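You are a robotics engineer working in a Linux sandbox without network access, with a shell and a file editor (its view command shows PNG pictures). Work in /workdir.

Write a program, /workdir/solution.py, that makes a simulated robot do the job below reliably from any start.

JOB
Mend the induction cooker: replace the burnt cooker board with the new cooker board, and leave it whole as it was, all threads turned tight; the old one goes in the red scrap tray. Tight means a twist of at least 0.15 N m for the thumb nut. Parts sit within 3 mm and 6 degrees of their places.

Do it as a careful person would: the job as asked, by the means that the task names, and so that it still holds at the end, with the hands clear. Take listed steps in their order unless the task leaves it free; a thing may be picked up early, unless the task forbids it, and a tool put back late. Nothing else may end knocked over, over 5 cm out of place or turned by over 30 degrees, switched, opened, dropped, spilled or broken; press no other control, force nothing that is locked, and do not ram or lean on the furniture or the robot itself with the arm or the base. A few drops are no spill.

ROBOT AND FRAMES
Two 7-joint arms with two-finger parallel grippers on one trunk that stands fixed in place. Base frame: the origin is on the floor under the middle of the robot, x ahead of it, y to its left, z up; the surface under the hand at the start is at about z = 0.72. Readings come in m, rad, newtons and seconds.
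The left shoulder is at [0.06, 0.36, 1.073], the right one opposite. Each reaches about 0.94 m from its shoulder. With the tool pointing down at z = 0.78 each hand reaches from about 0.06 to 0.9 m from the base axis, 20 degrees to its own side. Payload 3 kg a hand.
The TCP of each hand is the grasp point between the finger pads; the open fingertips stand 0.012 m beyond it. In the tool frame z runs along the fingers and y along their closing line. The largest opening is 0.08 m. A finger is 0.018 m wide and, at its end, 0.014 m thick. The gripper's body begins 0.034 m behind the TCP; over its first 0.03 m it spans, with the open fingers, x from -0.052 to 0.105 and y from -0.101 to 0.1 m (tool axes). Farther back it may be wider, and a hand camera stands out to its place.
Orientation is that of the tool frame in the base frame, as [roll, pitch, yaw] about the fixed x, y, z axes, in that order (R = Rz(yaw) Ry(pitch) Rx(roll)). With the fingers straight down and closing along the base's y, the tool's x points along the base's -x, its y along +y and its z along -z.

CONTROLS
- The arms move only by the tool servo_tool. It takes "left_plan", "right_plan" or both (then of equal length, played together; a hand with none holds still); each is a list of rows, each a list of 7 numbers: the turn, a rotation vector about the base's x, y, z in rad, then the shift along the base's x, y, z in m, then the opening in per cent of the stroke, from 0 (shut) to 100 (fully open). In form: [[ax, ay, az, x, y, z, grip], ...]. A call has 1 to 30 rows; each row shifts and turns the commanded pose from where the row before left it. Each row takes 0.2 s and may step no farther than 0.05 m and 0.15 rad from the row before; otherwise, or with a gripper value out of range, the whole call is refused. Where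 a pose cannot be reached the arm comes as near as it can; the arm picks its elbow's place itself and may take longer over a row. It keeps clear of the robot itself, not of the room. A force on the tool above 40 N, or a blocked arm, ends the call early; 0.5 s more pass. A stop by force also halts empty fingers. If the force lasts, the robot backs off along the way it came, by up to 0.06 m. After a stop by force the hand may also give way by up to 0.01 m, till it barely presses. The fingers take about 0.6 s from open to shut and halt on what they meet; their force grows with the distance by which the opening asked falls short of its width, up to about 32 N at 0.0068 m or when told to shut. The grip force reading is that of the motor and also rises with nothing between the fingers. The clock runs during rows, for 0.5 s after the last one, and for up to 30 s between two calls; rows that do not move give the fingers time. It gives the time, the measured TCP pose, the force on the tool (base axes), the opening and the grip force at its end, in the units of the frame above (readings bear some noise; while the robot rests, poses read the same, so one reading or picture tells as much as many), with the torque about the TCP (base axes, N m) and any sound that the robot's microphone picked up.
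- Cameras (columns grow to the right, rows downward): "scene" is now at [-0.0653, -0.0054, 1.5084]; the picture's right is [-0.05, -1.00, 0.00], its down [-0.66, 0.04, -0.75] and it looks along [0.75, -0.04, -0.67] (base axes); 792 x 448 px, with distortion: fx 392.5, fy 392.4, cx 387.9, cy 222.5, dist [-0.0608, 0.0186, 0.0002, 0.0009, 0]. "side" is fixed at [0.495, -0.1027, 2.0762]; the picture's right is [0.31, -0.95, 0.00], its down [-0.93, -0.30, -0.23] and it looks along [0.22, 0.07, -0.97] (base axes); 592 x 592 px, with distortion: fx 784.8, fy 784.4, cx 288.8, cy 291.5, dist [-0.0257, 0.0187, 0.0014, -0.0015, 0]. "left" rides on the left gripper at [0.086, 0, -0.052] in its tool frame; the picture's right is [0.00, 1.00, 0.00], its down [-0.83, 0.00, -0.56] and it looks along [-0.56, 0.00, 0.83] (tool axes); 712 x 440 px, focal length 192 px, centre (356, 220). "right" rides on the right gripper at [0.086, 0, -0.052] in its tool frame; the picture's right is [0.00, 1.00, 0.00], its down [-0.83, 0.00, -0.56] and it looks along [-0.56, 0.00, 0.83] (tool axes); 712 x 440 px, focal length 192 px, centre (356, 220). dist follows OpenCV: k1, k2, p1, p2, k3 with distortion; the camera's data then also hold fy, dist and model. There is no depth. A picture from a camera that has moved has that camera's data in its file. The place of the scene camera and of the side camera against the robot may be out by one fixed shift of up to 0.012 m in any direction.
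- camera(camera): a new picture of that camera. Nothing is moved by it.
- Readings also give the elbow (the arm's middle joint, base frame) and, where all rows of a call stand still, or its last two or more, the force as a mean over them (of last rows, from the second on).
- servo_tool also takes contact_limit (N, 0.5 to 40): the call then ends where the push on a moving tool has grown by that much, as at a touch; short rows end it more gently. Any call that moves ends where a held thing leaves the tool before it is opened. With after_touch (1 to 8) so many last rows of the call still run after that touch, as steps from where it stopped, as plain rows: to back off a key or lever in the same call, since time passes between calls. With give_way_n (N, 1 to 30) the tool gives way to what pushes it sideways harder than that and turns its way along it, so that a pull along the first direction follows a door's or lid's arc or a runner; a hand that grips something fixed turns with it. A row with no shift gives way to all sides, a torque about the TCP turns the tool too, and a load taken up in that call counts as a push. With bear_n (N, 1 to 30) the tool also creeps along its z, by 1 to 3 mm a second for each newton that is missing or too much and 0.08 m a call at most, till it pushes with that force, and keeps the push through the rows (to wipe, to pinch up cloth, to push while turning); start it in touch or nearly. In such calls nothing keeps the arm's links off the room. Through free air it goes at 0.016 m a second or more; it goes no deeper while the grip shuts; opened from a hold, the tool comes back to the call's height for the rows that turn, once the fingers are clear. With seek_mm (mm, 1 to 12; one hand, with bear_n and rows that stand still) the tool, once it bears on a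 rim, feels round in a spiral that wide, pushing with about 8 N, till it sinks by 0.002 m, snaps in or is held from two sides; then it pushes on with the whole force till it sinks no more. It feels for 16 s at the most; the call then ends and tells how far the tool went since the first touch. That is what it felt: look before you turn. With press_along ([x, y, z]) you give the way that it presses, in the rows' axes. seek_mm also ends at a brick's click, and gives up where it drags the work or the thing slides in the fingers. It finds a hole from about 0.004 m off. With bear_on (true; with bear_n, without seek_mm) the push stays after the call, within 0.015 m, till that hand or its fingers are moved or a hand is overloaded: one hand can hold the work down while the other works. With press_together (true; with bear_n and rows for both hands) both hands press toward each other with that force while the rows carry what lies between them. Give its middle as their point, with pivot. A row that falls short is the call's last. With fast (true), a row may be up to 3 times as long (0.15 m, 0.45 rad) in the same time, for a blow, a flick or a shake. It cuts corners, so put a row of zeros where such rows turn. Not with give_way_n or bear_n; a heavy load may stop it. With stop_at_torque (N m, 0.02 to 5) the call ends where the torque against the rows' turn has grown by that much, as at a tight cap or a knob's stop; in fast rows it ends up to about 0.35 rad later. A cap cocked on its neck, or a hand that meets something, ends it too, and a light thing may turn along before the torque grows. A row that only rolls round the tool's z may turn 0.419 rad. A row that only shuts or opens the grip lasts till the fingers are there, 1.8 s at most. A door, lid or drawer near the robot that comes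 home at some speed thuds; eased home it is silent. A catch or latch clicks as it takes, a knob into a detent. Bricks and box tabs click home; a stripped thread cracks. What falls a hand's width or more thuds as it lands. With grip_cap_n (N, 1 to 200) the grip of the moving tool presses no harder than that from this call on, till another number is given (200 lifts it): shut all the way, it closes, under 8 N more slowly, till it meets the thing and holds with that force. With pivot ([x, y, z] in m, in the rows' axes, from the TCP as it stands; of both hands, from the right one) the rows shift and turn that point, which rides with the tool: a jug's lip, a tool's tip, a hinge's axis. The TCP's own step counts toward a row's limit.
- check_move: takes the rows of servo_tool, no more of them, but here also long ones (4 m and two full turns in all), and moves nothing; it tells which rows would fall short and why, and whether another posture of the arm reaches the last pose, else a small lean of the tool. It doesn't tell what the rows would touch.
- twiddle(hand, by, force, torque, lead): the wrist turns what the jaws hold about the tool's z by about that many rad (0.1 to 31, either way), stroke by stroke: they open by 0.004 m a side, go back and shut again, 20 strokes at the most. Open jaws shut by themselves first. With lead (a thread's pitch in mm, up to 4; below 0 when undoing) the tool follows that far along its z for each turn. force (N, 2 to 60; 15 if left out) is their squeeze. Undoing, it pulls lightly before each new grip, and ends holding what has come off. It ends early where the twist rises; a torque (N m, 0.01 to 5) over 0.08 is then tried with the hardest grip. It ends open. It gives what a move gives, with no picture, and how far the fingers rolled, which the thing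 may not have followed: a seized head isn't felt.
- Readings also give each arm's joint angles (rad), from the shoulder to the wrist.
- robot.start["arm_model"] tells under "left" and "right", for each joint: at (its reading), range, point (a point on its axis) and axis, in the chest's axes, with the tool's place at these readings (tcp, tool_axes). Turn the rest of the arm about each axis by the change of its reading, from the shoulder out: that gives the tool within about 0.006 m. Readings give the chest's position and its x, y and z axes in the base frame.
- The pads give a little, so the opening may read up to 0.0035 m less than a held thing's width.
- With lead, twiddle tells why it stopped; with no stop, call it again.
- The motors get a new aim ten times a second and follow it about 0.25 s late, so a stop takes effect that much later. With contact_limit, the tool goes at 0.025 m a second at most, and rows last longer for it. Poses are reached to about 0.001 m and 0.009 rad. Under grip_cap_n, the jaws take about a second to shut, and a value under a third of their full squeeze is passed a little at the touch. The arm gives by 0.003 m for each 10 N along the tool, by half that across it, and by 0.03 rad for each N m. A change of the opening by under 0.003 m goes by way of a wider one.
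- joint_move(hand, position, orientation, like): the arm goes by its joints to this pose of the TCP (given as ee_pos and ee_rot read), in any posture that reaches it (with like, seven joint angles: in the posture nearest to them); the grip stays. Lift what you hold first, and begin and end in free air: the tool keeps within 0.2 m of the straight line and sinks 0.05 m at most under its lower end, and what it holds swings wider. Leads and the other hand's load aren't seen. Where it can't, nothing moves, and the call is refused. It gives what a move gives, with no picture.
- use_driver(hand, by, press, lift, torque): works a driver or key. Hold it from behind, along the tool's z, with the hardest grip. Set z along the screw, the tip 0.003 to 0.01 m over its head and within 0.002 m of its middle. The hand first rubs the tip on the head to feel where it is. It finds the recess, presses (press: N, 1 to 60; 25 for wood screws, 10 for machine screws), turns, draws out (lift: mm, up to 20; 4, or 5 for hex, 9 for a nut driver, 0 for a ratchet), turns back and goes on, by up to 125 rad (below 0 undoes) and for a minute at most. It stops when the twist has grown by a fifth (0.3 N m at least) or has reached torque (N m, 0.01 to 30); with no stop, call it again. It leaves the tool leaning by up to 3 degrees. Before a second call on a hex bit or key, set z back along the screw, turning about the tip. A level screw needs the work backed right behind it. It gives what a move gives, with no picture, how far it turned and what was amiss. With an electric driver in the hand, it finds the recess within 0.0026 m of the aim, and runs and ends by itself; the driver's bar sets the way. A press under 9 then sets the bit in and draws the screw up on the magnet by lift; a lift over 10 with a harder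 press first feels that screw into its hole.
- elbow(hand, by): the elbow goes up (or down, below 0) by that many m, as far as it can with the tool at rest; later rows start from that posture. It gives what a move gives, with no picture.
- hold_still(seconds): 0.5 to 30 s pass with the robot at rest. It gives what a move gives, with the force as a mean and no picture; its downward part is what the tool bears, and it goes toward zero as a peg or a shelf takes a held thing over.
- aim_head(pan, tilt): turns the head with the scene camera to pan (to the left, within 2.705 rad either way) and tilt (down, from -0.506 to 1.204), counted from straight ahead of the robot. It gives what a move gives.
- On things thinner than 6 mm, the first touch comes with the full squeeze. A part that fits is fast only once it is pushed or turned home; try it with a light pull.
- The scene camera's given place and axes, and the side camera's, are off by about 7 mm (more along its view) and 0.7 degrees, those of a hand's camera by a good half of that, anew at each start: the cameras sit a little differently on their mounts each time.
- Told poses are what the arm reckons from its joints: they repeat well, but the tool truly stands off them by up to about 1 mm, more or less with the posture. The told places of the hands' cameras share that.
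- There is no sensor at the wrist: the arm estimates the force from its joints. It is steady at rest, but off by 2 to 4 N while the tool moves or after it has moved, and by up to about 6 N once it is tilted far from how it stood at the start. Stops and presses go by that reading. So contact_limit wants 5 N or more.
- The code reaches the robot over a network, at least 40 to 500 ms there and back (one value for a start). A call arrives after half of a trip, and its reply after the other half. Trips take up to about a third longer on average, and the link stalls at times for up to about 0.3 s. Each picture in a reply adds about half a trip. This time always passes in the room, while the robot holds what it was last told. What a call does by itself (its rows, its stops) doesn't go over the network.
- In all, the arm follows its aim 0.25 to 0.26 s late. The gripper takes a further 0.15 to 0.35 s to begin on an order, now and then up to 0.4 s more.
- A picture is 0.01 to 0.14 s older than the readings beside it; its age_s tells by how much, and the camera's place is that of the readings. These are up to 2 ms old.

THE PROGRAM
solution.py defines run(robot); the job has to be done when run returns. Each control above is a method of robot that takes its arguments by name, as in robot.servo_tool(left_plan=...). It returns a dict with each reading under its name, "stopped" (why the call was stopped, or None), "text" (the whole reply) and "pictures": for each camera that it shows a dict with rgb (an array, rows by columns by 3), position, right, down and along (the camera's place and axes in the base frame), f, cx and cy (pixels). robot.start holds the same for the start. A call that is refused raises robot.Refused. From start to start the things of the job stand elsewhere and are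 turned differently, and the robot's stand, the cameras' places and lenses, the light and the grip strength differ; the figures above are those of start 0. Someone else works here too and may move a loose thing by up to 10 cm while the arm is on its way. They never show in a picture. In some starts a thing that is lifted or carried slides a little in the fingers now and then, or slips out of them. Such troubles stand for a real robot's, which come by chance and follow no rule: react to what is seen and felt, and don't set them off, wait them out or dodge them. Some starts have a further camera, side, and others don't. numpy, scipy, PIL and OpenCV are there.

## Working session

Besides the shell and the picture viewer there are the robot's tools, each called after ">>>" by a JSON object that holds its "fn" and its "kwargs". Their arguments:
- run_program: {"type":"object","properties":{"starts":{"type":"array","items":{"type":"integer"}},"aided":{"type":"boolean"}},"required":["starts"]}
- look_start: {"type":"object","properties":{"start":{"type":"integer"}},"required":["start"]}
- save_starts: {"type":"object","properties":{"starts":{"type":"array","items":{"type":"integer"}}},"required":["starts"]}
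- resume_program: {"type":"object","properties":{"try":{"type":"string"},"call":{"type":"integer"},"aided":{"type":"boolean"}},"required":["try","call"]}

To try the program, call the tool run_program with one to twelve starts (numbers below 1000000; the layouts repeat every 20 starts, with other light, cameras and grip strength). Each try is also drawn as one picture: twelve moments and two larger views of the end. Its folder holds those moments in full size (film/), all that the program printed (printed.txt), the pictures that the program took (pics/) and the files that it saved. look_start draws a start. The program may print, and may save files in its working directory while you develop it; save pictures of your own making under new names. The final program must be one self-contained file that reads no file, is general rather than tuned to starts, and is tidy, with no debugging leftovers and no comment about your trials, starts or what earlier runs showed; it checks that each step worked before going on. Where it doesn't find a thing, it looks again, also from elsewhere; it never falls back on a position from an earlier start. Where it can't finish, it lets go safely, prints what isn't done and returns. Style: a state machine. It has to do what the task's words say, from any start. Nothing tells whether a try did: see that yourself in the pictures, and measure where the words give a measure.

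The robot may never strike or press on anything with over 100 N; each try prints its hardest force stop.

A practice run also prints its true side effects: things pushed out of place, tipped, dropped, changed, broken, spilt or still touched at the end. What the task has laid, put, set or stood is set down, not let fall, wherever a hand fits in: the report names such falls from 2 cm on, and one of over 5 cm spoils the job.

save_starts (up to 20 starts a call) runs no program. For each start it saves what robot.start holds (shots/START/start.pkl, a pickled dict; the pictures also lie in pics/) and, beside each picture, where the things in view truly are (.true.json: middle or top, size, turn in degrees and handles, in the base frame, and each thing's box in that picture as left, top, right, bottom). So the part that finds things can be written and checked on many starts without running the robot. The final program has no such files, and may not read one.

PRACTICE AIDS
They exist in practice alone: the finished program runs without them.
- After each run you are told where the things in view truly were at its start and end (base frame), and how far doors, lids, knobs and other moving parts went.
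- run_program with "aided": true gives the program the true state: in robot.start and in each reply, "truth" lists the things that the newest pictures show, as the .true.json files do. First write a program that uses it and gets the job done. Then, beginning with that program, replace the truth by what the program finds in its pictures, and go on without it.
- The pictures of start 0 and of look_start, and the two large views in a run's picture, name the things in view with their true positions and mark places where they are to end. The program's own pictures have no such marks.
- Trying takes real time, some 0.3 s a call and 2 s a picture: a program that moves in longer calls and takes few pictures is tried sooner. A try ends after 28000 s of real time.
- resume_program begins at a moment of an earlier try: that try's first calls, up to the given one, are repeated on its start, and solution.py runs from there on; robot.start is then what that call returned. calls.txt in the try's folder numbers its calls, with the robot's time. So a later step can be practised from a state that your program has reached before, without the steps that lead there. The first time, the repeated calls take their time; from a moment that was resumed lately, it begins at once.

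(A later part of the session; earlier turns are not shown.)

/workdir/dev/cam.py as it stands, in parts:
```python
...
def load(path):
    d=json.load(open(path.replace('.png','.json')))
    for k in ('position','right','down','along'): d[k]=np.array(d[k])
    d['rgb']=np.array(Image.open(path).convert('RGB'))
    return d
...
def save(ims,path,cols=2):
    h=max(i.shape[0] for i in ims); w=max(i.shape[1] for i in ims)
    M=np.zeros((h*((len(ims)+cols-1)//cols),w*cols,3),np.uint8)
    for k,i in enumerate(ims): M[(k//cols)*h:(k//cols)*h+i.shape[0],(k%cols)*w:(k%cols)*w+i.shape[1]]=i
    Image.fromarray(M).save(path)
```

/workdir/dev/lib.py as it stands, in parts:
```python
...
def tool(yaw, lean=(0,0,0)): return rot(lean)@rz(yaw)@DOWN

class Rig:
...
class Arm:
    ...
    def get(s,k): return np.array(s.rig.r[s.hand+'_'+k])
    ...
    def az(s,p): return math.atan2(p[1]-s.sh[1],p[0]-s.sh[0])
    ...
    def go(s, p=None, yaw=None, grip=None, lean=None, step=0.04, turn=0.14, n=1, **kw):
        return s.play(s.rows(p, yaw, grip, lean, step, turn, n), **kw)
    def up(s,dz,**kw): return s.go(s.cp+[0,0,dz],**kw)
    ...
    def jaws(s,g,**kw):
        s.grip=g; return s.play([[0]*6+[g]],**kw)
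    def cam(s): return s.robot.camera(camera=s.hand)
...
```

View /workdir/dev/a.png

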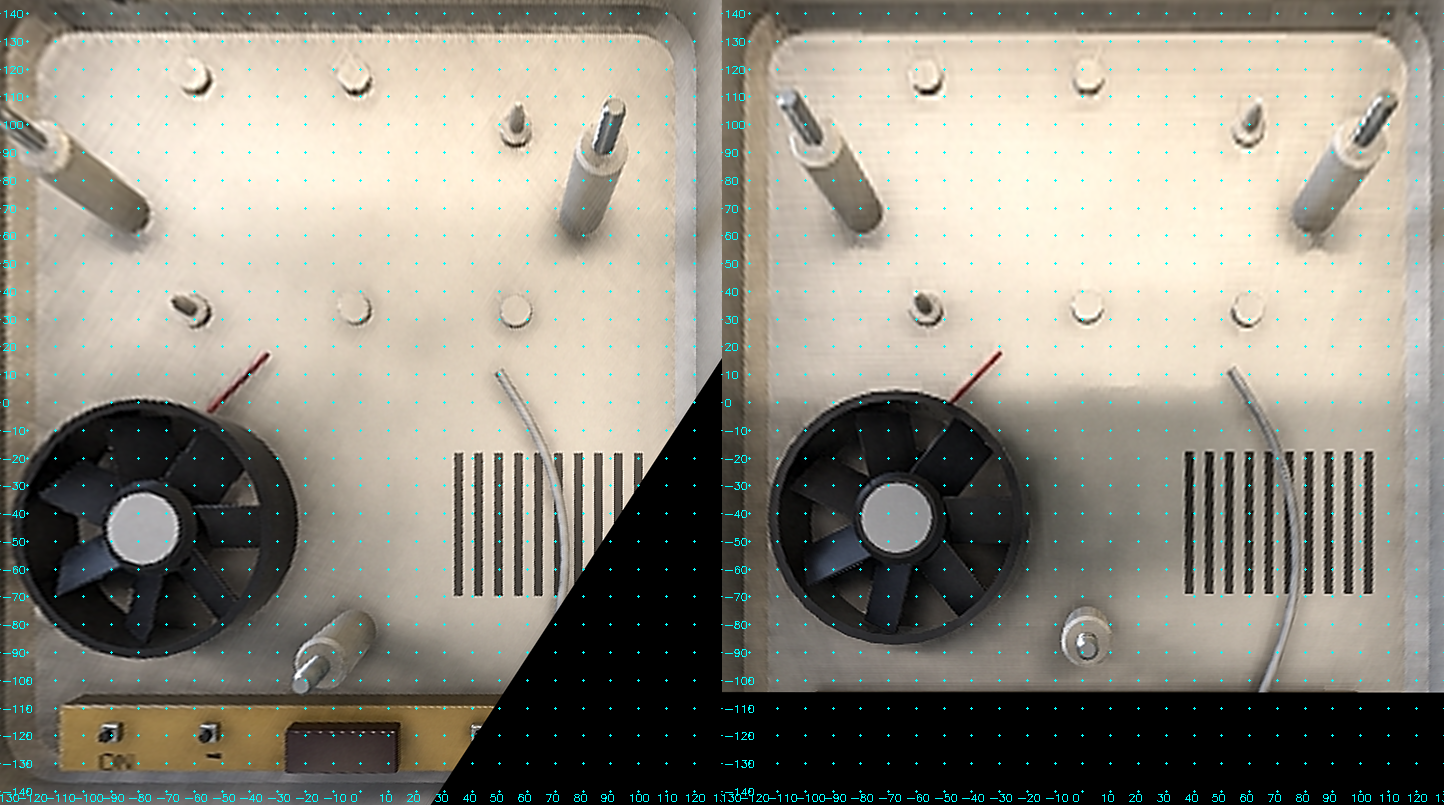

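```bash
mkdir -p /workdir/src; cd /workdir; cat > src/a_geometry.py <<'E'
import math

import cv2
import numpy as np
from scipy.spatial.transform import Rotation

MM = 0.001
UP = np.array([0.0, 0.0, 1.0])
FINGERS_DOWN = np.diag([-1.0, 1.0, -1.0])


# ---------------------------------------------------------------- geometry

def rotation(vector):
    return cv2.Rodrigues(np.asarray(vector, float))[0]


def rotation_vector(matrix):
    return Rotation.from_matrix(matrix).as_rotvec()


def wrap(angle):
    return (angle + math.pi) % math.tau - math.pi


def frame(axes, origin):
    pose = np.eye(4)
    pose[:3, :3], pose[:3, 3] = axes, origin
    return pose


def level(x, y, z, yaw=0.0):
    return frame(rotation(UP * yaw), (x, y, z))


def nudge(step):
    """The pose of a shift (first three numbers) and a turn (last three)."""
    return frame(rotation(step[3:6]), step[:3])


def inverse(pose):
    return frame(pose[:3, :3].T, -pose[:3, :3].T @ pose[:3, 3])


def carry(pose, points):
    return np.asarray(points, float) @ pose[:3, :3].T + pose[:3, 3]


def heading(pose):
    return math.atan2(pose[1, 0] - pose[0, 1], pose[0, 0] + pose[1, 1])


def tilt(pose):
    return math.acos(min(1.0, pose[2, 2]))


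def gap(a, b):
    """Distance between two points, seen from above."""
    return math.hypot(a[0] - b[0], a[1] - b[1])

E
cat > src/b_shape.py <<'E'

# ------------------------------------------------------------- part shapes

BRIGHT = np.array([0.33, 0.34, 0.33])
DARK = -BRIGHT
YELLOW = np.array([0.5, 0.5, -1.0])
GREEN = np.array([-0.6, 1.0, -0.4])
RED = np.array([1.0, -0.6, -0.4])


class Shape:
    """The edges by which a part is recognised and the blocks that can hide them.

    Sizes are given in mm. An edge's colour is what its inner side has more of.
    """

    def __init__(self):
        self.edges = np.zeros((0, 15))
        self.boxes, self.cylinders = [], []

    def add(self, points, along, outward, colour, drop=0.0):
        """Edge points; where the face below them is in view, the edge lies `drop` lower."""
        points = np.asarray(points, float) * MM
        columns = (points, points - UP * drop * MM, along, outward, colour)
        self.edges = np.vstack([self.edges, np.hstack([np.broadcast_to(c, points.shape) for c in columns])])

    def line(self, start, end, outward, colour, drop=0.0, step=4.0):
        start, span = np.array(start, float), np.subtract(end, start)
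        length = np.linalg.norm(span)
        count = max(1, round(length / step))
        self.add(start + np.outer(np.arange(count) + 0.5, span / count), span / length, outward, colour, drop)

    def circle(self, x, y, z, radius, colour, drop=0.0, step=4.0, arc=(0, 360), hole=False):
        count = max(2, round(radius * math.radians(arc[1] - arc[0]) / step))
        angles = np.radians(arc[0] + (np.arange(count) + 0.5) * (arc[1] - arc[0]) / count)
        radial = np.column_stack([np.cos(angles), np.sin(angles), np.zeros(count)])
        self.add((x, y, z) + radius * radial, np.cross(UP, radial), -radial if hole else radial, colour, drop)

    def rectangle(self, xs, ys, z, colour, drop=0.0, step=4.0, corner=1.0):
        for x, y, sign in zip(xs, ys, (-1, 1)):
            self.line((x, ys[0] + corner, z), (x, ys[1] - corner, z), (sign, 0, 0), colour, drop, step)
            self.line((xs[0] + corner, y, z), (xs[1] - corner, y, z), (0, sign, 0), colour, drop, step)

    def box(self, xs, ys, zs):
        self.boxes.append(np.array([xs, ys, zs], float).T * MM)

    def cylinder(self, x, y, radius, zs):
        self.cylinders.append(np.array([x, y, radius, *zs], float) * MM)

    def hides(self, points, eye):
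        """Which of the points, in the part's frame, are behind one of its blocks."""
        ray = eye - points
        ray = np.where(np.abs(ray) < 1e-9, 1e-9, ray)
        nearest = 1.5 * MM / np.linalg.norm(ray, axis=1)
        hidden = np.zeros(len(points), bool)
        for box in self.boxes:
            spans = (box[:, None] - points) / ray
            hidden |= np.maximum(spans.min(0).max(1), nearest) < np.minimum(spans.max(0).min(1), 1.0)
        for x, y, radius, *zs in self.cylinders:
            spans = (np.array(zs)[:, None] - points[:, 2]) / ray[:, 2]
            enter, leave = np.maximum(spans.min(0), nearest), np.minimum(spans.max(0), 1.0)
            offset, flat = (x, y) - points[:, :2], ray[:, :2]
            closest = np.clip((offset * flat).sum(1) / (flat * flat).sum(1), enter, leave)
            hidden |= (enter < leave) & (np.linalg.norm(offset - closest[:, None] * flat, axis=1) < radius)
        return hidden

E
cat > src/d_vision.py <<'E'

# ------------------------------------------------------------------ vision

class View:
    """A picture with the pose of its camera and, for a hand camera, of the tool."""

    def __init__(self, picture, mount=np.eye(4), camera_in_tool=None, opening=0.0):
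        axes = np.column_stack([picture[name] for name in ("right", "down", "along")])
        self.told = frame(Rotation.from_matrix(axes).as_matrix(), picture["position"])
        self.pose = self.told @ mount
        self.focal = np.array([picture["f"], picture.get("fy", picture["f"])], float)
        self.centre = np.array([picture["cx"], picture["cy"]], float)
        rgb = np.asarray(picture["rgb"], np.float32)
        if any(picture.get("dist", ())):
            lens = np.column_stack([np.diag([*self.focal, 0])[:, :2], [*self.centre, 1]])
            rgb = cv2.undistort(rgb, lens, np.array(picture["dist"], float))
        self.rgb = cv2.GaussianBlur(rgb, (0, 0), 0.6)
        self.clear = np.zeros(rgb.shape[:2], np.uint8)
        self.clear[4:-4, 4:-4] = 1
        self.opening = opening
        self.tool = None if camera_in_tool is None else self.told @ inverse(camera_in_tool)
        if self.tool is not None:
            for corners in hand_blocks(opening):
                outline = cv2.convexHull(np.int32(self.project(carry(self.tool, corners))))
                cv2.fillConvexPoly(self.clear, outline, 0)
                cv2.polylines(self.clear, [outline], True, 0, 5)

    def pixels(self, local):
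        return self.centre + self.focal * local[..., :2] / np.maximum(local[..., 2:], 0.005)

    def project(self, points):
        return self.pixels(carry(inverse(self.pose), points))

    def on_plane(self, pixels, z):
        pixels = np.asarray(pixels, float)
        rays = np.concatenate([(pixels - self.centre) / self.focal, np.ones_like(pixels[..., :1])], -1)
        rays = rays @ self.pose[:3, :3].T
        return self.pose[:3, 3] + rays * (z - self.pose[2, 3]) / np.minimum(rays[..., 2:], -0.02)

    def colours(self, pixels, image=None):
        """Interpolated values at a two-dimensional array of pixel places."""
        image = self.rgb if image is None else image
        return cv2.remap(image, np.float32(pixels), None, cv2.INTER_LINEAR)

    def shows(self, pixels):
        limit = np.array(self.clear.shape[::-1]) - 1
        index = np.clip(np.rint(pixels), 0, limit).astype(int)
        return self.clear[index[..., 1], index[..., 0]] > 0

    def edges(self, shape, pose, others=(), masked=True):
        """The visible edge points of a part, with their pixels, outward normals and colours."""
        eye = carry(inverse(pose), self.pose[:3, 3])
        top, foot, along, outward, colour = np.split(shape.edges, 5, axis=1)
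        points = np.where(((eye - top) * outward).sum(1, keepdims=True) > 0, foot, top)
        world = carry(pose, points)
        pixels = self.project(world)
        tangent = self.project(carry(pose, points + 0.2 * MM * along)) - pixels
        normal = tangent[:, ::-1] * (1, -1) / (np.linalg.norm(tangent, axis=1, keepdims=True) + 1e-9)
        aside = self.project(carry(pose, points + 0.2 * MM * outward)) - pixels
        normal *= np.sign((normal * aside).sum(1, keepdims=True))
        seen = ~shape.hides(points, eye) & ((world - self.pose[:3, 3]) @ self.pose[:3, 2] > 0.015)
        if masked:
            seen &= self.shows(pixels)
        for other, other_pose in others:
            back = inverse(other_pose)
            seen &= ~other.hides(carry(back, world), carry(back, self.pose[:3, 3]))
        return points[seen], pixels[seen], normal[seen], colour[seen]

    def match(self, shape, pose, reach, others=(), masked=True):
        """Where each visible edge point is found along its normal, within `reach` pixels."""
        points, pixels, normal, colour = self.edges(shape, pose, others, masked)
        if not len(points):
            return points, pixels, normal, np.zeros(0)
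        steps = np.arange(-reach - 1.5, reach + 1.6, 0.5)
        profile = self.colours(pixels[:, None] + steps[:, None] * normal[:, None])
        value = np.einsum("nsc,nc->ns", profile, colour)
        slope = value[:, :-4] - value[:, 4:]
        contrast = (slope / (profile[:, 2:-2].mean(2) + 25.0))[:, 1:-1]
        before, middle, after = slope[:, :-2], slope[:, 1:-1], slope[:, 2:]
        offsets = steps[3:-3]
        merit = np.sqrt(np.clip(contrast, 0, 0.6)) * np.exp(-0.5 * (offsets / reach) ** 2)
        best = np.argmax(merit * (middle >= before) * (middle > after), axis=1)
        pick = np.arange(len(best)), best
        bend = np.minimum(before[pick] - 2 * middle[pick] + after[pick], -1e-6)
        offset = offsets[best] + 0.25 * np.clip((before[pick] - after[pick]) / bend, -1, 1)
        is_peak = (middle[pick] >= before[pick]) & (middle[pick] > after[pick])
        weight = is_peak * np.clip((contrast[pick] - 0.03) / 0.12, 0, 1)
        return points, pixels + offset[:, None] * normal, normal, weight


def adjust(place, spread, reaches):
    """Finds the parameters for which shapes agree best with the edges in their views.

    place(parameters) lists (view, camera pose, shape, part pose, other parts, masked);
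    spread is how far each parameter may be from zero. Returns the parameters and, for
    each entry, how many edge points were in view and how many of them agree.
    """
    spread = np.asarray(spread, float)
    free = np.flatnonzero(spread)
    values = np.zeros(len(spread))

    def misses(trial):
        return np.concatenate([((view.pixels(carry(inverse(camera) @ pose, points)) - found) * normal).sum(1)
                               for (view, camera, _, pose, *_), (points, found, normal, _)
                               in zip(place(trial), matches)])

    for reach in reaches:
        matches = []
        for view, camera, shape, pose, others, masked in place(values):
            view.pose = camera
            matches.append(view.match(shape, pose, reach, others, masked))
        strength = np.concatenate([match[3] for match in matches])
        miss = misses(values)
        slopes = np.column_stack([(misses(values + 1e-5 * row) - miss) / 1e-5 for row in np.eye(len(values))[free]])
        step = np.zeros(len(free))
        for _ in range(6):
            weight = strength / (1 + ((miss + slopes @ step) / (0.3 * reach)) ** 2) ** 1.5
            system = slopes.T @ (slopes * weight[:, None]) + np.diag(spread[free] ** -2)
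            step = -np.linalg.solve(system, slopes.T @ (weight * miss) + values[free] / spread[free] ** 2)
        values[free] += step
    agree = strength * (np.abs(misses(values)) < 0.9)
    ends = np.cumsum([len(match[3]) for match in matches])[:-1]
    return values, np.array([(len(part), part.sum()) for part in np.split(agree, ends)])


def refine(views, shape, pose, spread, others=(), reaches=(5, 4, 3, 2, 2, 1.5)):
    """The pose of a part near the given one, and the share of its edges that bear it out."""
    def place(step):
        return [(view, view.pose, shape, pose @ nudge(step), others, True) for view in views]

    step, counts = adjust(place, spread, reaches)
    seen, agree = counts.sum(0)
    return pose @ nudge(step), agree / max(seen, 0.15 * len(shape.edges))


def search(view, shape, poses, radius, step, others=()):
    """The poses, shifted by up to `radius` over the table, ranked by the contrast on their edges."""
    line = np.arange(-round(radius / step), round(radius / step) + 1) * step
    shifts = np.array([(x, y, 0.0) for x in line for y in line])
    scale = view.focal[0] * step / np.linalg.norm(poses[0][:3, 3] - view.pose[:3, 3])
    soft = cv2.GaussianBlur(view.rgb, (0, 0), max(0.5, 0.5 * scale))
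    ranked = []
    for pose in poses:
        points, _, normal, colour = view.edges(shape, pose, others)
        if len(points) < 0.1 * len(shape.edges):
            continue
        pixels = view.project(carry(pose, points) + shifts[:, None])
        inner, outer = (view.colours(pixels + side * max(1.0, scale) * normal, soft) for side in (-1, 1))
        contrast = np.einsum("pnc,nc->pn", inner - outer, colour) / ((inner + outer).mean(2) / 2 + 25.0)
        score = (np.clip(contrast, -0.1, 0.3) * view.shows(pixels)).mean(1)
        ranked.append((score.max(), frame(pose[:3, :3], pose[:3, 3] + shifts[score.argmax()])))
    return [pose for _, pose in sorted(ranked, key=lambda entry: -entry[0])]

E
cat > dev/t.py <<'E'
import sys; sys.path.insert(0,'dev')
from cam import *
import pickle
from scipy.spatial.transform import Rotation as Rot
for s in range(6):
    d=pickle.load(open(f'shots/{s}/start.pkl','rb'))
    for h in ('left','right'):
        p=d['pictures'][h]; R=Rot.from_euler('xyz',d[h+'_ee_rot']).as_matrix()
        print(s,h,(R.T@(np.array(p['position'])-d[h+'_ee_pos'])).round(4),(R.T@p['along']).round(3),(R.T@p['right']).round(3),p['f'],p['cx'],p['cy'],list(p.keys()) if s==0 else '')
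print(d['pictures']['left']['position'],d['pictures']['left']['right'],d['left_ee_rot'],{k:v for k,v in d['pictures']['scene'].items() if k!='rgb'})
E
python dev/t.py
```

```text
0 left [ 0.0866  0.0003 -0.0515] [-0.562 -0.     0.827] [-0.001  1.     0.   ] 191.6 356.0 220.0 ['position', 'right', 'down', 'along', 'f', 'cx', 'cy', 'age_s', 'rgb']
0 right [ 0.0871 -0.0002 -0.052 ] [-0.562 -0.002  0.827] [-0.002  1.     0.001] 191.6 356.0 220.0 ['position', 'right', 'down', 'along', 'f', 'cx', 'cy', 'age_s', 'rgb']
1 left [ 0.0859 -0.0001 -0.0514] [-0.561 -0.002  0.827] [-0.001  1.     0.002] 191.6 356.0 220.0 
1 right [ 0.0859  0.0008 -0.0519] [-0.562 -0.001  0.827] [0.001 1.    0.002] 191.6 356.0 220.0 
2 left [ 0.0864 -0.0001 -0.0514] [-0.561  0.001  0.828] [-0.     1.    -0.001] 191.6 356.0 220.0 
2 right [ 0.0853 -0.     -0.0523] [-0.56  -0.001  0.829] [-0.  1.  0.] 191.6 356.0 220.0 
3 left [ 0.0864  0.0003 -0.0511] [-0.564 -0.     0.826] [-0.001  1.     0.   ] 191.6 356.0 220.0 
3 right [ 0.0871  0.0008 -0.0519] [-0.564 -0.002  0.826] [-0.002  1.     0.001] 191.6 356.0 220.0 
4 left [ 0.086   0.0003 -0.0513] [-0.562 -0.001  0.827] [-0.002  1.     0.001] 191.6 356.0 220.0 
4 right [ 0.0865  0.0011 -0.0517] [-0.563  0.     0.826] [ 0.  1. -0.] 191.6 356.0 220.0 
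5 left [ 0.0861  0.0001 -0.0516] [-0.563  0.     0.827] [0.001 1.    0.   ] 191.6 356.0 220.0 
5 right [ 0.0866  0.0011 -0.052 ] [-0.563  0.002  0.827] [ 0.001  1.    -0.001] 191.6 356.0 220.0 
[0.4085 0.242  1.0971] [-1.e-03  1.e+00  2.e-04] [-3.142, 0.0, 3.142] {'position': array([-0.0668,  0.0086,  1.506 ]), 'right': array([ 0.0891, -0.996 ,  0.    ]), 'down': array([-0.68  , -0.0608, -0.7307]), 'along': array([ 0.7278,  0.0651, -0.6827]), 'f': 289.9, 'cx': 387.9, 'cy': 222.5, 'fy': 289.8, 'dist': array([-0.0608,  0.0186,  0.0002,  0.0009,  0.    ]), 'model': 'radial', 'age_s': 0.11}
```

```bash
cd /workdir; cat > dev/e10.py <<'E'
import pickle
def run(robot):
    rig=Rig(robot); L = Arm(rig,'left'); A = Arm(rig,'right'); log=[]
    T={t['name']:t for t in robot.start['truth']}; c=np.array(T['opened induction cooker']['centre'])
    def snap(H,tag):
        r=H.cam(); log.append(dict(tag=tag,hand=H.hand,pic=r['pictures'][H.hand],p=H.p,R=H.R,w=H.w,q=H.q,truth=r['truth'],cp=H.cp))
    HL=[0.5,0.38,0.95]; HR=[0.5,-0.38,0.95]
    L.go(HL,0)
    for H,home,name in [(A,HR,'new cooker board'),(L,HL,'red scrap tray')]:
        H.go([0.56,0.3*H.side,0.84],0)
        for g in (100,60,28,0):
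            H.jaws(g); snap(H,'pads')
        p=np.array([c[0]-0.04,c[1],0.83])
        for rel,g in [(-1.2,100),(0.0,70),(1.2,45),(2.4,25)]:
            H.go(p,H.az(p)-H.side*rel,grip=g); snap(H,'cooker')
        H.go([c[0]-0.03,c[1],0.80],0,grip=100); snap(H,'cooker')
        b=np.array(T[name]['centre']); d=b-H.sh; d[2]=0; n=np.linalg.norm(d); d/=n
        H.up(0.04)
        p=H.sh+d*min(n+0.0,0.76); p[2]=0.86
        H.go(p,H.az(p)); snap(H,'thing')
        p[2]=0.80; H.go(p,H.az(p)-H.side*0.8,grip=70); snap(H,'thing')
        H.up(0.05); H.go(home,0)
    log.append(dict(tag='scene',pic=robot.camera(camera='scene')['pictures']['scene'],truth=robot.start['truth']))
    pickle.dump(log,open('log.pkl','wb'))
E
cat dev/lib.py dev/e10.py > solution.py; head -20 runs/010_start0/calls.txt | cut -c1-200
```

```text
1 1.6 s servo_tool
2 4.7 s servo_tool
3 5.6 s servo_tool
4 7.9 s servo_tool
5 9.0 s servo_tool
6 13.7 s servo_tool
7 14.6 s servo_tool
8 15.8 s servo_tool
9 16.9 s servo_tool
10 17.1 s camera
11 21.7 s servo_tool
12 22.7 s servo_tool
13 22.9 s camera
14 24.5 s servo_tool
15 24.7 s camera
16 28.4 s servo_tool
17 31.7 s servo_tool
18 35.6 s servo_tool
19 38.9 s servo_tool
20 42.6 s servo_tool
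```

>>> {"fn": "run_program", "kwargs": {"starts": [0,1,2,4,6,7,9,10,12,15], "aided": true}}

```text
start 0: the program ran to its end; ended at 69 s after 54 calls; force stops 0; side effects: none; picture: runs/011_start0/film.png
truly, at the start (base frame, m): new cooker board middle [0.811, -0.274, 0.744], turned -146.0 degrees; heating coil middle [0.757, 0.01, 0.769], turned -90.0 degrees; thumb nut middle [0.808, -0.069, 0.772], turned -90.0 degrees; thumb nut middle [0.808, 0.089, 0.772], turned -90.0 degrees; thumb nut middle [0.663, 0.01, 0.772], turned -90.0 degrees; burnt cooker board middle [0.815, 0.01, 0.744], turned -90.0 degrees; scrap top [0.836, 0.288, 0.724], turned -92.0 degrees; spare board pad middle [0.838, -0.24, 0.725], turned -125.0 degrees; opened induction cooker middle [0.745, 0.01, 0.745], turned -90.0 degrees; red scrap tray middle [0.836, 0.288, 0.731], turned -92.0 degrees
truly, at the end (base frame, m): new cooker board middle [0.811, -0.274, 0.744], turned -146.0 degrees; heating coil middle [0.757, 0.01, 0.769], turned -90.0 degrees; thumb nut middle [0.808, -0.069, 0.772], turned -90.0 degrees; thumb nut middle [0.808, 0.089, 0.772], turned -90.0 degrees; thumb nut middle [0.663, 0.01, 0.772], turned -90.0 degrees; burnt cooker board middle [0.815, 0.01, 0.744], turned -90.0 degrees; scrap top [0.836, 0.288, 0.724], turned -92.0 degrees; red scrap tray middle [0.836, 0.288, 0.731], turned -92.0 degrees; spare board pad middle [0.838, -0.24, 0.725], turned -125.0 degrees

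start 1: the program ran to its end; ended at 85 s after 54 calls; force stops 0; side effects: none; picture: runs/011_start1/film.png
truly, at the start (base frame, m): new cooker board middle [0.671, -0.246, 0.741], turned -165.0 degrees; heating coil middle [0.757, 0.01, 0.769], turned -90.0 degrees; thumb nut middle [0.808, -0.069, 0.772], turned -90.0 degrees; thumb nut middle [0.808, 0.089, 0.772], turned -90.0 degrees; thumb nut middle [0.663, 0.01, 0.772], turned -90.0 degrees; burnt cooker board middle [0.815, 0.01, 0.744], turned -90.0 degrees; scrap top [0.814, 0.326, 0.724], turned -59.0 degrees; opened induction cooker middle [0.745, 0.01, 0.745], turned -90.0 degrees; spare board pad middle [0.771, -0.232, 0.725], turned -88.0 degrees; red scrap tray middle [0.814, 0.326, 0.731], turned -59.0 degrees
truly, at the end (base frame, m): new cooker board middle [0.671, -0.246, 0.741], turned -165.0 degrees; heating coil middle [0.757, 0.01, 0.769], turned -90.0 degrees; thumb nut middle [0.808, -0.069, 0.772], turned -90.0 degrees; thumb nut middle [0.808, 0.089, 0.772], turned -90.0 degrees; thumb nut middle [0.663, 0.01, 0.772], turned -90.0 degrees; burnt cooker board middle [0.815, 0.01, 0.744], turned -90.0 degrees; scrap top [0.814, 0.326, 0.724], turned -59.0 degrees; spare board pad middle [0.771, -0.232, 0.725], turned -88.0 degrees; red scrap tray middle [0.814, 0.326, 0.731], turned -59.0 degrees

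start 2: the program crashed; ended at 62 s after 46 calls; force stops 0; side effects: none; picture: runs/011_start2/film.png
truly, at the start (base frame, m): new cooker board middle [0.727, -0.207, 0.744], turned 62.0 degrees; heating coil middle [0.757, 0.01, 0.769], turned -90.0 degrees; thumb nut middle [0.808, -0.069, 0.772], turned -90.0 degrees; thumb nut middle [0.808, 0.089, 0.772], turned -90.0 degrees; thumb nut middle [0.663, 0.01, 0.772], turned -90.0 degrees; burnt cooker board middle [0.815, 0.01, 0.744], turned -90.0 degrees; scrap top [0.832, 0.306, 0.724], turned -113.0 degrees; spare board pad middle [0.783, -0.253, 0.725], turned -92.0 degrees; opened induction cooker middle [0.745, 0.01, 0.745], turned -90.0 degrees
truly, at the end (base frame, m): new cooker board middle [0.727, -0.207, 0.744], turned 62.0 degrees; heating coil middle [0.757, 0.01, 0.769], turned -90.0 degrees; thumb nut middle [0.808, -0.069, 0.772], turned -90.0 degrees; thumb nut middle [0.808, 0.089, 0.772], turned -90.0 degrees; thumb nut middle [0.663, 0.01, 0.772], turned -90.0 degrees; burnt cooker board middle [0.815, 0.01, 0.744], turned -90.0 degrees; scrap top [0.832, 0.306, 0.724], turned -113.0 degrees; opened induction cooker middle [0.745, 0.01, 0.745], turned -90.0 degrees; spare board pad middle [0.783, -0.253, 0.725], turned -92.0 degrees; red scrap tray middle [0.832, 0.306, 0.731], turned -113.0 degrees; cooker leaflet middle [1.133, 0.119, 0.853], turned -98.0 degrees
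Traceback (most recent call last):
  File "solution.py", line 97, in run
    b=np.array(T[name]['centre']); d=b-H.sh; d[2]=0; n=np.linalg.norm(d); d/=n
               ~^^^^^^
KeyError: 'red scrap tray'

start 4: the program ran to its end; ended at 95 s after 54 calls; force stops 0; side effects: none; picture: runs/011_start4/film.png
truly, at the start (base frame, m): new cooker board middle [0.816, -0.296, 0.744], turned 33.0 degrees; heating coil middle [0.757, 0.01, 0.769], turned -90.0 degrees; thumb nut middle [0.808, -0.069, 0.772], turned -90.0 degrees; thumb nut middle [0.808, 0.089, 0.772], turned -90.0 degrees; thumb nut middle [0.663, 0.01, 0.772], turned -90.0 degrees; burnt cooker board middle [0.815, 0.01, 0.744], turned -90.0 degrees; scrap top [0.803, 0.277, 0.724], turned -101.0 degrees; spare board pad middle [0.789, -0.257, 0.725], turned -108.0 degrees; red scrap tray middle [0.803, 0.277, 0.731], turned -101.0 degrees; opened induction cooker middle [0.745, 0.01, 0.745], turned -90.0 degrees
truly, at the end (base frame, m): new cooker board middle [0.816, -0.296, 0.744], turned 33.0 degrees; heating coil middle [0.757, 0.01, 0.769], turned -90.0 degrees; thumb nut middle [0.808, -0.069, 0.772], turned -90.0 degrees; thumb nut middle [0.808, 0.089, 0.772], turned -90.0 degrees; thumb nut middle [0.663, 0.01, 0.772], turned -90.0 degrees; burnt cooker board middle [0.815, 0.01, 0.744], turned -90.0 degrees; scrap top [0.803, 0.277, 0.724], turned -101.0 degrees; spare board pad middle [0.789, -0.257, 0.725], turned -108.0 degrees; red scrap tray middle [0.803, 0.277, 0.731], turned -101.0 degrees

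start 6: the program ran to its end; ended at 81 s after 54 calls; force stops 0; side effects: none; picture: runs/011_start6/film.png
truly, at the start (base frame, m): new cooker board middle [0.704, -0.253, 0.741], turned -94.0 degrees; heating coil middle [0.757, 0.01, 0.769], turned -90.0 degrees; thumb nut middle [0.808, -0.069, 0.772], turned -90.0 degrees; thumb nut middle [0.808, 0.089, 0.772], turned -90.0 degrees; thumb nut middle [0.663, 0.01, 0.772], turned -90.0 degrees; burnt cooker board middle [0.815, 0.01, 0.744], turned -90.0 degrees; scrap top [0.811, 0.334, 0.724], turned -81.0 degrees; red scrap tray middle [0.811, 0.334, 0.731], turned -81.0 degrees; spare board pad middle [0.798, -0.245, 0.725], turned -82.0 degrees; opened induction cooker middle [0.745, 0.01, 0.745], turned -90.0 degrees
truly, at the end (base frame, m): new cooker board middle [0.704, -0.253, 0.741], turned -94.0 degrees; heating coil middle [0.757, 0.01, 0.769], turned -90.0 degrees; thumb nut middle [0.808, -0.069, 0.772], turned -90.0 degrees; thumb nut middle [0.808, 0.089, 0.772], turned -90.0 degrees; thumb nut middle [0.663, 0.01, 0.772], turned -90.0 degrees; burnt cooker board middle [0.815, 0.01, 0.744], turned -90.0 degrees; scrap top [0.811, 0.334, 0.724], turned -81.0 degrees; red scrap tray middle [0.811, 0.334, 0.731], turned -81.0 degrees; spare board pad middle [0.798, -0.245, 0.725], turned -82.0 degrees

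start 7: the program ran to its end; ended at 72 s after 54 calls; force stops 0; side effects: none; picture: runs/011_start7/film.png
truly, at the start (base frame, m): new cooker board middle [0.798, -0.409, 0.743], turned 52.0 degrees; heating coil middle [0.757, -0.09, 0.769], turned -90.0 degrees; thumb nut middle [0.808, -0.169, 0.772], turned -90.0 degrees; thumb nut middle [0.808, -0.011, 0.772], turned -90.0 degrees; thumb nut middle [0.663, -0.09, 0.772], turned -90.0 degrees; burnt cooker board middle [0.815, -0.09, 0.744], turned -90.0 degrees; scrap top [0.764, 0.21, 0.724], turned -55.0 degrees; red scrap tray middle [0.764, 0.21, 0.731], turned -55.0 degrees; opened induction cooker middle [0.745, -0.09, 0.745], turned -90.0 degrees
truly, at the end (base frame, m): new cooker board middle [0.798, -0.409, 0.743], turned 52.0 degrees; heating coil middle [0.757, -0.09, 0.769], turned -90.0 degrees; thumb nut middle [0.808, -0.169, 0.772], turned -90.0 degrees; thumb nut middle [0.808, -0.011, 0.772], turned -90.0 degrees; thumb nut middle [0.663, -0.09, 0.772], turned -90.0 degrees; burnt cooker board middle [0.815, -0.09, 0.744], turned -90.0 degrees; scrap top [0.764, 0.21, 0.724], turned -55.0 degrees; red scrap tray middle [0.764, 0.21, 0.731], turned -55.0 degrees; spare board pad middle [0.844, -0.335, 0.725], turned -110.0 degrees; opened induction cooker middle [0.745, -0.09, 0.745], turned -90.0 degrees

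start 9: the program ran to its end; ended at 70 s after 54 calls; force stops 0; side effects: none; picture: runs/011_start9/film.png
truly, at the start (base frame, m): new cooker board middle [0.798, -0.339, 0.744], turned -71.0 degrees; heating coil middle [0.757, 0.01, 0.769], turned -90.0 degrees; thumb nut middle [0.808, -0.069, 0.772], turned -90.0 degrees; thumb nut middle [0.808, 0.089, 0.772], turned -90.0 degrees; thumb nut middle [0.663, 0.01, 0.772], turned -90.0 degrees; burnt cooker board middle [0.815, 0.01, 0.744], turned -90.0 degrees; scrap top [0.794, 0.282, 0.724], turned -113.0 degrees; spare board pad middle [0.792, -0.256, 0.725], turned -113.0 degrees; red scrap tray middle [0.794, 0.282, 0.731], turned -113.0 degrees; opened induction cooker middle [0.745, 0.01, 0.745], turned -90.0 degrees
truly, at the end (base frame, m): new cooker board middle [0.798, -0.339, 0.744], turned -71.0 degrees; heating coil middle [0.757, 0.01, 0.769], turned -90.0 degrees; thumb nut middle [0.808, -0.069, 0.772], turned -90.0 degrees; thumb nut middle [0.808, 0.089, 0.772], turned -90.0 degrees; thumb nut middle [0.663, 0.01, 0.772], turned -90.0 degrees; burnt cooker board middle [0.815, 0.01, 0.744], turned -90.0 degrees; scrap top [0.794, 0.282, 0.724], turned -113.0 degrees; red scrap tray middle [0.794, 0.282, 0.731], turned -113.0 degrees; spare board pad middle [0.792, -0.256, 0.725], turned -113.0 degrees

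start 10: the program ran to its end; ended at 66 s after 54 calls; force stops 0; side effects: none; picture: runs/011_start10/film.png
truly, at the start (base frame, m): new cooker board middle [0.803, -0.297, 0.744], turned 90.0 degrees; heating coil middle [0.757, 0.01, 0.769], turned -90.0 degrees; thumb nut middle [0.808, -0.069, 0.772], turned -90.0 degrees; thumb nut middle [0.808, 0.089, 0.772], turned -90.0 degrees; thumb nut middle [0.663, 0.01, 0.772], turned -90.0 degrees; burnt cooker board middle [0.815, 0.01, 0.744], turned -90.0 degrees; scrap top [0.808, 0.285, 0.724], turned -57.0 degrees; spare board pad middle [0.785, -0.233, 0.725], turned -70.0 degrees; red scrap tray middle [0.808, 0.285, 0.731], turned -57.0 degrees; opened induction cooker middle [0.745, 0.01, 0.745], turned -90.0 degrees
truly, at the end (base frame, m): new cooker board middle [0.803, -0.297, 0.744], turned 90.0 degrees; heating coil middle [0.757, 0.01, 0.769], turned -90.0 degrees; thumb nut middle [0.808, -0.069, 0.772], turned -90.0 degrees; thumb nut middle [0.808, 0.089, 0.772], turned -90.0 degrees; thumb nut middle [0.663, 0.01, 0.772], turned -90.0 degrees; burnt cooker board middle [0.815, 0.01, 0.744], turned -90.0 degrees; scrap top [0.808, 0.285, 0.724], turned -57.0 degrees; spare board pad middle [0.785, -0.233, 0.725], turned -70.0 degrees; red scrap tray middle [0.808, 0.285, 0.731], turned -57.0 degrees

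start 12: the program ran to its end; ended at 63 s after 54 calls; force stops 0; side effects: none; picture: runs/011_start12/film.png
truly, at the start (base frame, m): new cooker board middle [0.843, -0.235, 0.744], turned 178.0 degrees; heating coil middle [0.757, 0.01, 0.769], turned -90.0 degrees; thumb nut middle [0.808, -0.069, 0.772], turned -90.0 degrees; thumb nut middle [0.808, 0.089, 0.772], turned -90.0 degrees; thumb nut middle [0.663, 0.01, 0.772], turned -90.0 degrees; burnt cooker board middle [0.815, 0.01, 0.744], turned -90.0 degrees; scrap top [0.816, 0.292, 0.724], turned -106.0 degrees; spare board pad middle [0.861, -0.247, 0.725], turned -82.0 degrees; red scrap tray middle [0.816, 0.292, 0.731], turned -106.0 degrees; opened induction cooker middle [0.745, 0.01, 0.745], turned -90.0 degrees
truly, at the end (base frame, m): new cooker board middle [0.843, -0.235, 0.744], turned 178.0 degrees; heating coil middle [0.757, 0.01, 0.769], turned -90.0 degrees; thumb nut middle [0.808, -0.069, 0.772], turned -90.0 degrees; thumb nut middle [0.808, 0.089, 0.772], turned -90.0 degrees; thumb nut middle [0.663, 0.01, 0.772], turned -90.0 degrees; burnt cooker board middle [0.815, 0.01, 0.744], turned -90.0 degrees; scrap top [0.816, 0.292, 0.724], turned -106.0 degrees; red scrap tray middle [0.816, 0.292, 0.731], turned -106.0 degrees; spare board pad middle [0.861, -0.247, 0.725], turned -82.0 degrees

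start 15: the program ran to its end; ended at 68 s after 54 calls; force stops 0; side effects: none; picture: runs/011_start15/film.png
truly, at the start (base frame, m): new cooker board middle [0.839, -0.23, 0.744], turned 76.0 degrees; heating coil middle [0.757, 0.01, 0.769], turned -90.0 degrees; thumb nut middle [0.808, -0.069, 0.772], turned -90.0 degrees; thumb nut middle [0.808, 0.089, 0.772], turned -90.0 degrees; thumb nut middle [0.663, 0.01, 0.772], turned -90.0 degrees; burnt cooker board middle [0.815, 0.01, 0.744], turned -90.0 degrees; scrap top [0.849, 0.287, 0.724], turned -100.0 degrees; opened induction cooker middle [0.745, 0.01, 0.745], turned -90.0 degrees; spare board pad middle [0.866, -0.243, 0.725], turned -100.0 degrees; red scrap tray middle [0.849, 0.287, 0.731], turned -100.0 degrees
truly, at the end (base frame, m): new cooker board middle [0.839, -0.23, 0.744], turned 76.0 degrees; heating coil middle [0.757, 0.01, 0.769], turned -90.0 degrees; thumb nut middle [0.808, -0.069, 0.772], turned -90.0 degrees; thumb nut middle [0.808, 0.089, 0.772], turned -90.0 degrees; thumb nut middle [0.663, 0.01, 0.772], turned -90.0 degrees; burnt cooker board middle [0.815, 0.01, 0.744], turned -90.0 degrees; scrap top [0.849, 0.287, 0.724], turned -100.0 degrees; red scrap tray middle [0.849, 0.287, 0.731], turned -100.0 degrees
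```

```bash
cd /workdir; ls runs/011_start0; cat > dev/t.py <<'E'
import sys; sys.path.insert(0,'dev')
from cam import *
import pickle
for s in (0,1):
    L=pickle.load(open(f'runs/011_start{s}/log.pkl','rb'))
    for e in L[:-1]:
        p=e['pic']; R=e['R']
        print(s,e['hand'][0],e['tag'],(R.T@(p['position']-e['p'])*1e3).round(1),(R.T@p['along']).round(3),(R.T@p['right']).round(3),((e['p']-e['cp'])*1e3).round(1),e['w'])
ims=[]
for s in (1,4,7,10,15):
    L=pickle.load(open(f'runs/011_start{s}/log.pkl','rb'))
    ims+=[cv2.resize(L[k]['pic']['rgb'],None,fx=.72,fy=.72,interpolation=cv2.INTER_AREA) for k in (5,8,10)]
save(ims,'dev/a.png',3)
E
python dev/t.py
```

```text
calls.txt
film
film.png
log.pkl
pics
printed.txt
solution.py
0 r pads [ 87.   -0.4 -51.7] [-0.562 -0.002  0.827] [-0.001  1.     0.001] [-0.5  0.2  0.5] 0.08
0 r pads [ 87.   -0.4 -51.7] [-0.562 -0.002  0.827] [-0.002  1.     0.001] [-0.5  0.2  0.5] 0.048
0 r pads [ 87.   -0.4 -51.7] [-0.562 -0.002  0.827] [-0.002  1.     0.001] [-0.5  0.2  0.5] 0.022
0 r pads [ 87.   -0.4 -51.7] [-0.562 -0.002  0.827] [-0.002  1.     0.001] [-0.5  0.2  0.5] 0.0
0 r cooker [ 87.   -1.1 -51.8] [-0.561  0.004  0.828] [-0.     1.    -0.004] [0.  0.4 0.1] 0.08
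0 r cooker [ 87.2   0.1 -52.2] [-0.562 -0.001  0.827] [-0.004  1.    -0.001] [-0.3 -0.1  0.5] 0.056
0 r cooker [ 86.4   0.8 -52.2] [-0.562 -0.002  0.827] [-0.003  1.     0.   ] [-0.3 -0.6 -0.1] 0.036
0 r cooker [ 85.7   0.7 -51.8] [-0.562 -0.003  0.827] [-0.004  1.     0.001] [ 0.5 -0.5  0.1] 0.02
0 r cooker [ 87.   -0.5 -51.7] [-0.563 -0.     0.827] [0.002 1.    0.002] [0.3 0.4 1. ] 0.08
0 r thing [ 87.3  -1.3 -51.7] [-0.563 -0.005  0.826] [-0.005  1.     0.003] [0.2 0.4 0.6] 0.08
0 r thing [ 87.    0.8 -52.5] [-0.562 -0.003  0.827] [-0.005  1.     0.   ] [0.6 0.1 0.6] 0.056
0 l pads [ 86.3   0.4 -51.9] [-0.562 -0.001  0.827] [-0.     1.     0.001] [-0.6 -0.4 -0.1] 0.08
0 l pads [ 86.3   0.3 -51.9] [-0.562 -0.001  0.827] [-0.     1.     0.001] [-0.6 -0.3 -0.1] 0.048
0 l pads [ 86.3   0.3 -51.9] [-0.562 -0.001  0.827] [-0.     1.     0.001] [-0.6 -0.3 -0.1] 0.022
0 l pads [ 86.3   0.4 -52. ] [-0.563 -0.001  0.827] [-0.     1.     0.001] [-0.6 -0.3 -0.1] 0.0
0 l cooker [ 87.2   0.4 -51.5] [-0.563 -0.005  0.827] [-0.003  1.     0.003] [-0.5  0.5  0.3] 0.0795
0 l cooker [ 86.6   0.2 -51.4] [-0.563  0.     0.826] [0.001 1.    0.001] [-0.4  0.1  0. ] 0.0555
0 l cooker [ 86.5  -0.5 -51.6] [-0.563  0.002  0.827] [ 0.002  1.    -0.001] [-0.2  0.1  0.2] 0.0355
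0 l cooker [ 86.4  -0.6 -51.7] [-0.561  0.002  0.828] [ 0.002  1.    -0.001] [-0.2  0.7  0.3] 0.0195
0 l cooker [ 86.8   0.4 -51.8] [-0.563 -0.002  0.827] [-0.004  1.    -0.   ] [0.9 0.4 0.4] 0.08
0 l thing [ 86.9   0.9 -51.1] [-0.563  0.002  0.826] [ 0.     1.    -0.002] [ 0.1 -0.2  1.1] 0.08
0 l thing [ 86.9  -0.  -51.3] [-0.563 -0.     0.826] [0.001 1.    0.001] [-0.1  0.2  1.4] 0.056
1 r pads [ 85.7   0.9 -51.6] [-0.562 -0.001  0.827] [0.001 1.    0.002] [-0.2 -0.1  0.4] 0.08
1 r pads [ 85.8   0.9 -51.7] [-0.562 -0.001  0.827] [0.001 1.    0.002] [-0.2 -0.1  0.3] 0.048
1 r pads [ 85.9   0.9 -51.7] [-0.562 -0.001  0.827] [0.001 1.    0.002] [-0.1 -0.1  0.3] 0.0221
1 r pads [ 85.9   0.9 -51.6] [-0.562 -0.001  0.827] [0.001 1.    0.002] [-0.1 -0.1  0.4] 0.0
1 r cooker [ 86.2   0.  -52.1] [-0.56   0.003  0.828] [ 0.002  1.    -0.003] [-0.1  0.2 -0.4] 0.0797
1 r cooker [ 85.5   0.6 -51.9] [-0.561 -0.003  0.828] [-0.003  1.     0.001] [-0.1  0.1  0.1] 0.0557
1 r cooker [ 85.8  -0.6 -51.8] [-0.562  0.001  0.828] [-0.001  1.    -0.002] [-0.1 -0.5  0.2] 0.0358
1 r cooker [ 86.8  -0.8 -51.6] [-0.563 -0.001  0.826] [-0.004  1.    -0.002] [ 0.2 -0.2 -0.3] 0.0198
1 r cooker [ 85.2   0.2 -51.9] [-0.563 -0.     0.827] [0.003 1.    0.003] [-0.1 -0.2  0.1] 0.08
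1 r thing [ 85.5   0.8 -51.8] [-0.561  0.     0.828] [0.001 1.    0.001] [ 0.4 -0.7  0.5] 0.08
1 r thing [ 85.9   0.3 -51.7] [-0.56   0.002  0.829] [ 0.001  1.    -0.002] [ 1.2 -0.6  0.3] 0.056
1 l pads [ 86.   -0.  -51.5] [-0.562 -0.002  0.827] [-0.001  1.     0.002] [-0.2  0.   0. ] 0.08
1 l pads [ 86.   -0.  -51.5] [-0.562 -0.002  0.827] [-0.001  1.     0.002] [-0.2  0.   0. ] 0.048
1 l pads [ 86.   -0.  -51.5] [-0.562 -0.002  0.827] [-0.001  1.     0.002] [-0.2  0.   0. ] 0.0221
1 l pads [ 86.   -0.  -51.5] [-0.562 -0.002  0.827] [-0.001  1.     0.002] [-0.2  0.   0. ] 0.0
1 l cooker [ 86.8   0.3 -51.6] [-0.56  -0.004  0.829] [-0.004  1.     0.002] [0.2 0.3 0. ] 0.08
1 l cooker [ 85.9  -0.6 -51.4] [-0.563  0.001  0.827] [0.005 1.    0.002] [ 0.4  0.6 -0.5] 0.056
1 l cooker [ 86.3   0.  -51.5] [-0.564  0.001  0.826] [0.003 1.    0.001] [ 0.1  0.7 -0.4] 0.0358
1 l cooker [ 86.5  -0.1 -51.5] [-0.563  0.004  0.826] [ 0.005  1.    -0.002] [-0.2  0.1  0. ] 0.0198
1 l cooker [ 85.9   0.  -51.4] [-0.561 -0.002  0.828] [-0.004  1.    -0.001] [0.8 0.2 0.9] 0.08
1 l thing [ 86.1   0.7 -51.4] [-0.563  0.002  0.827] [ 0.002  1.    -0.002] [ 0.6 -0.5  0.5] 0.08
1 l thing [ 86.2   0.7 -51.6] [-0.56  -0.003  0.828] [-0.002  1.     0.002] [ 0.1  0.4 -0.1] 0.056
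```

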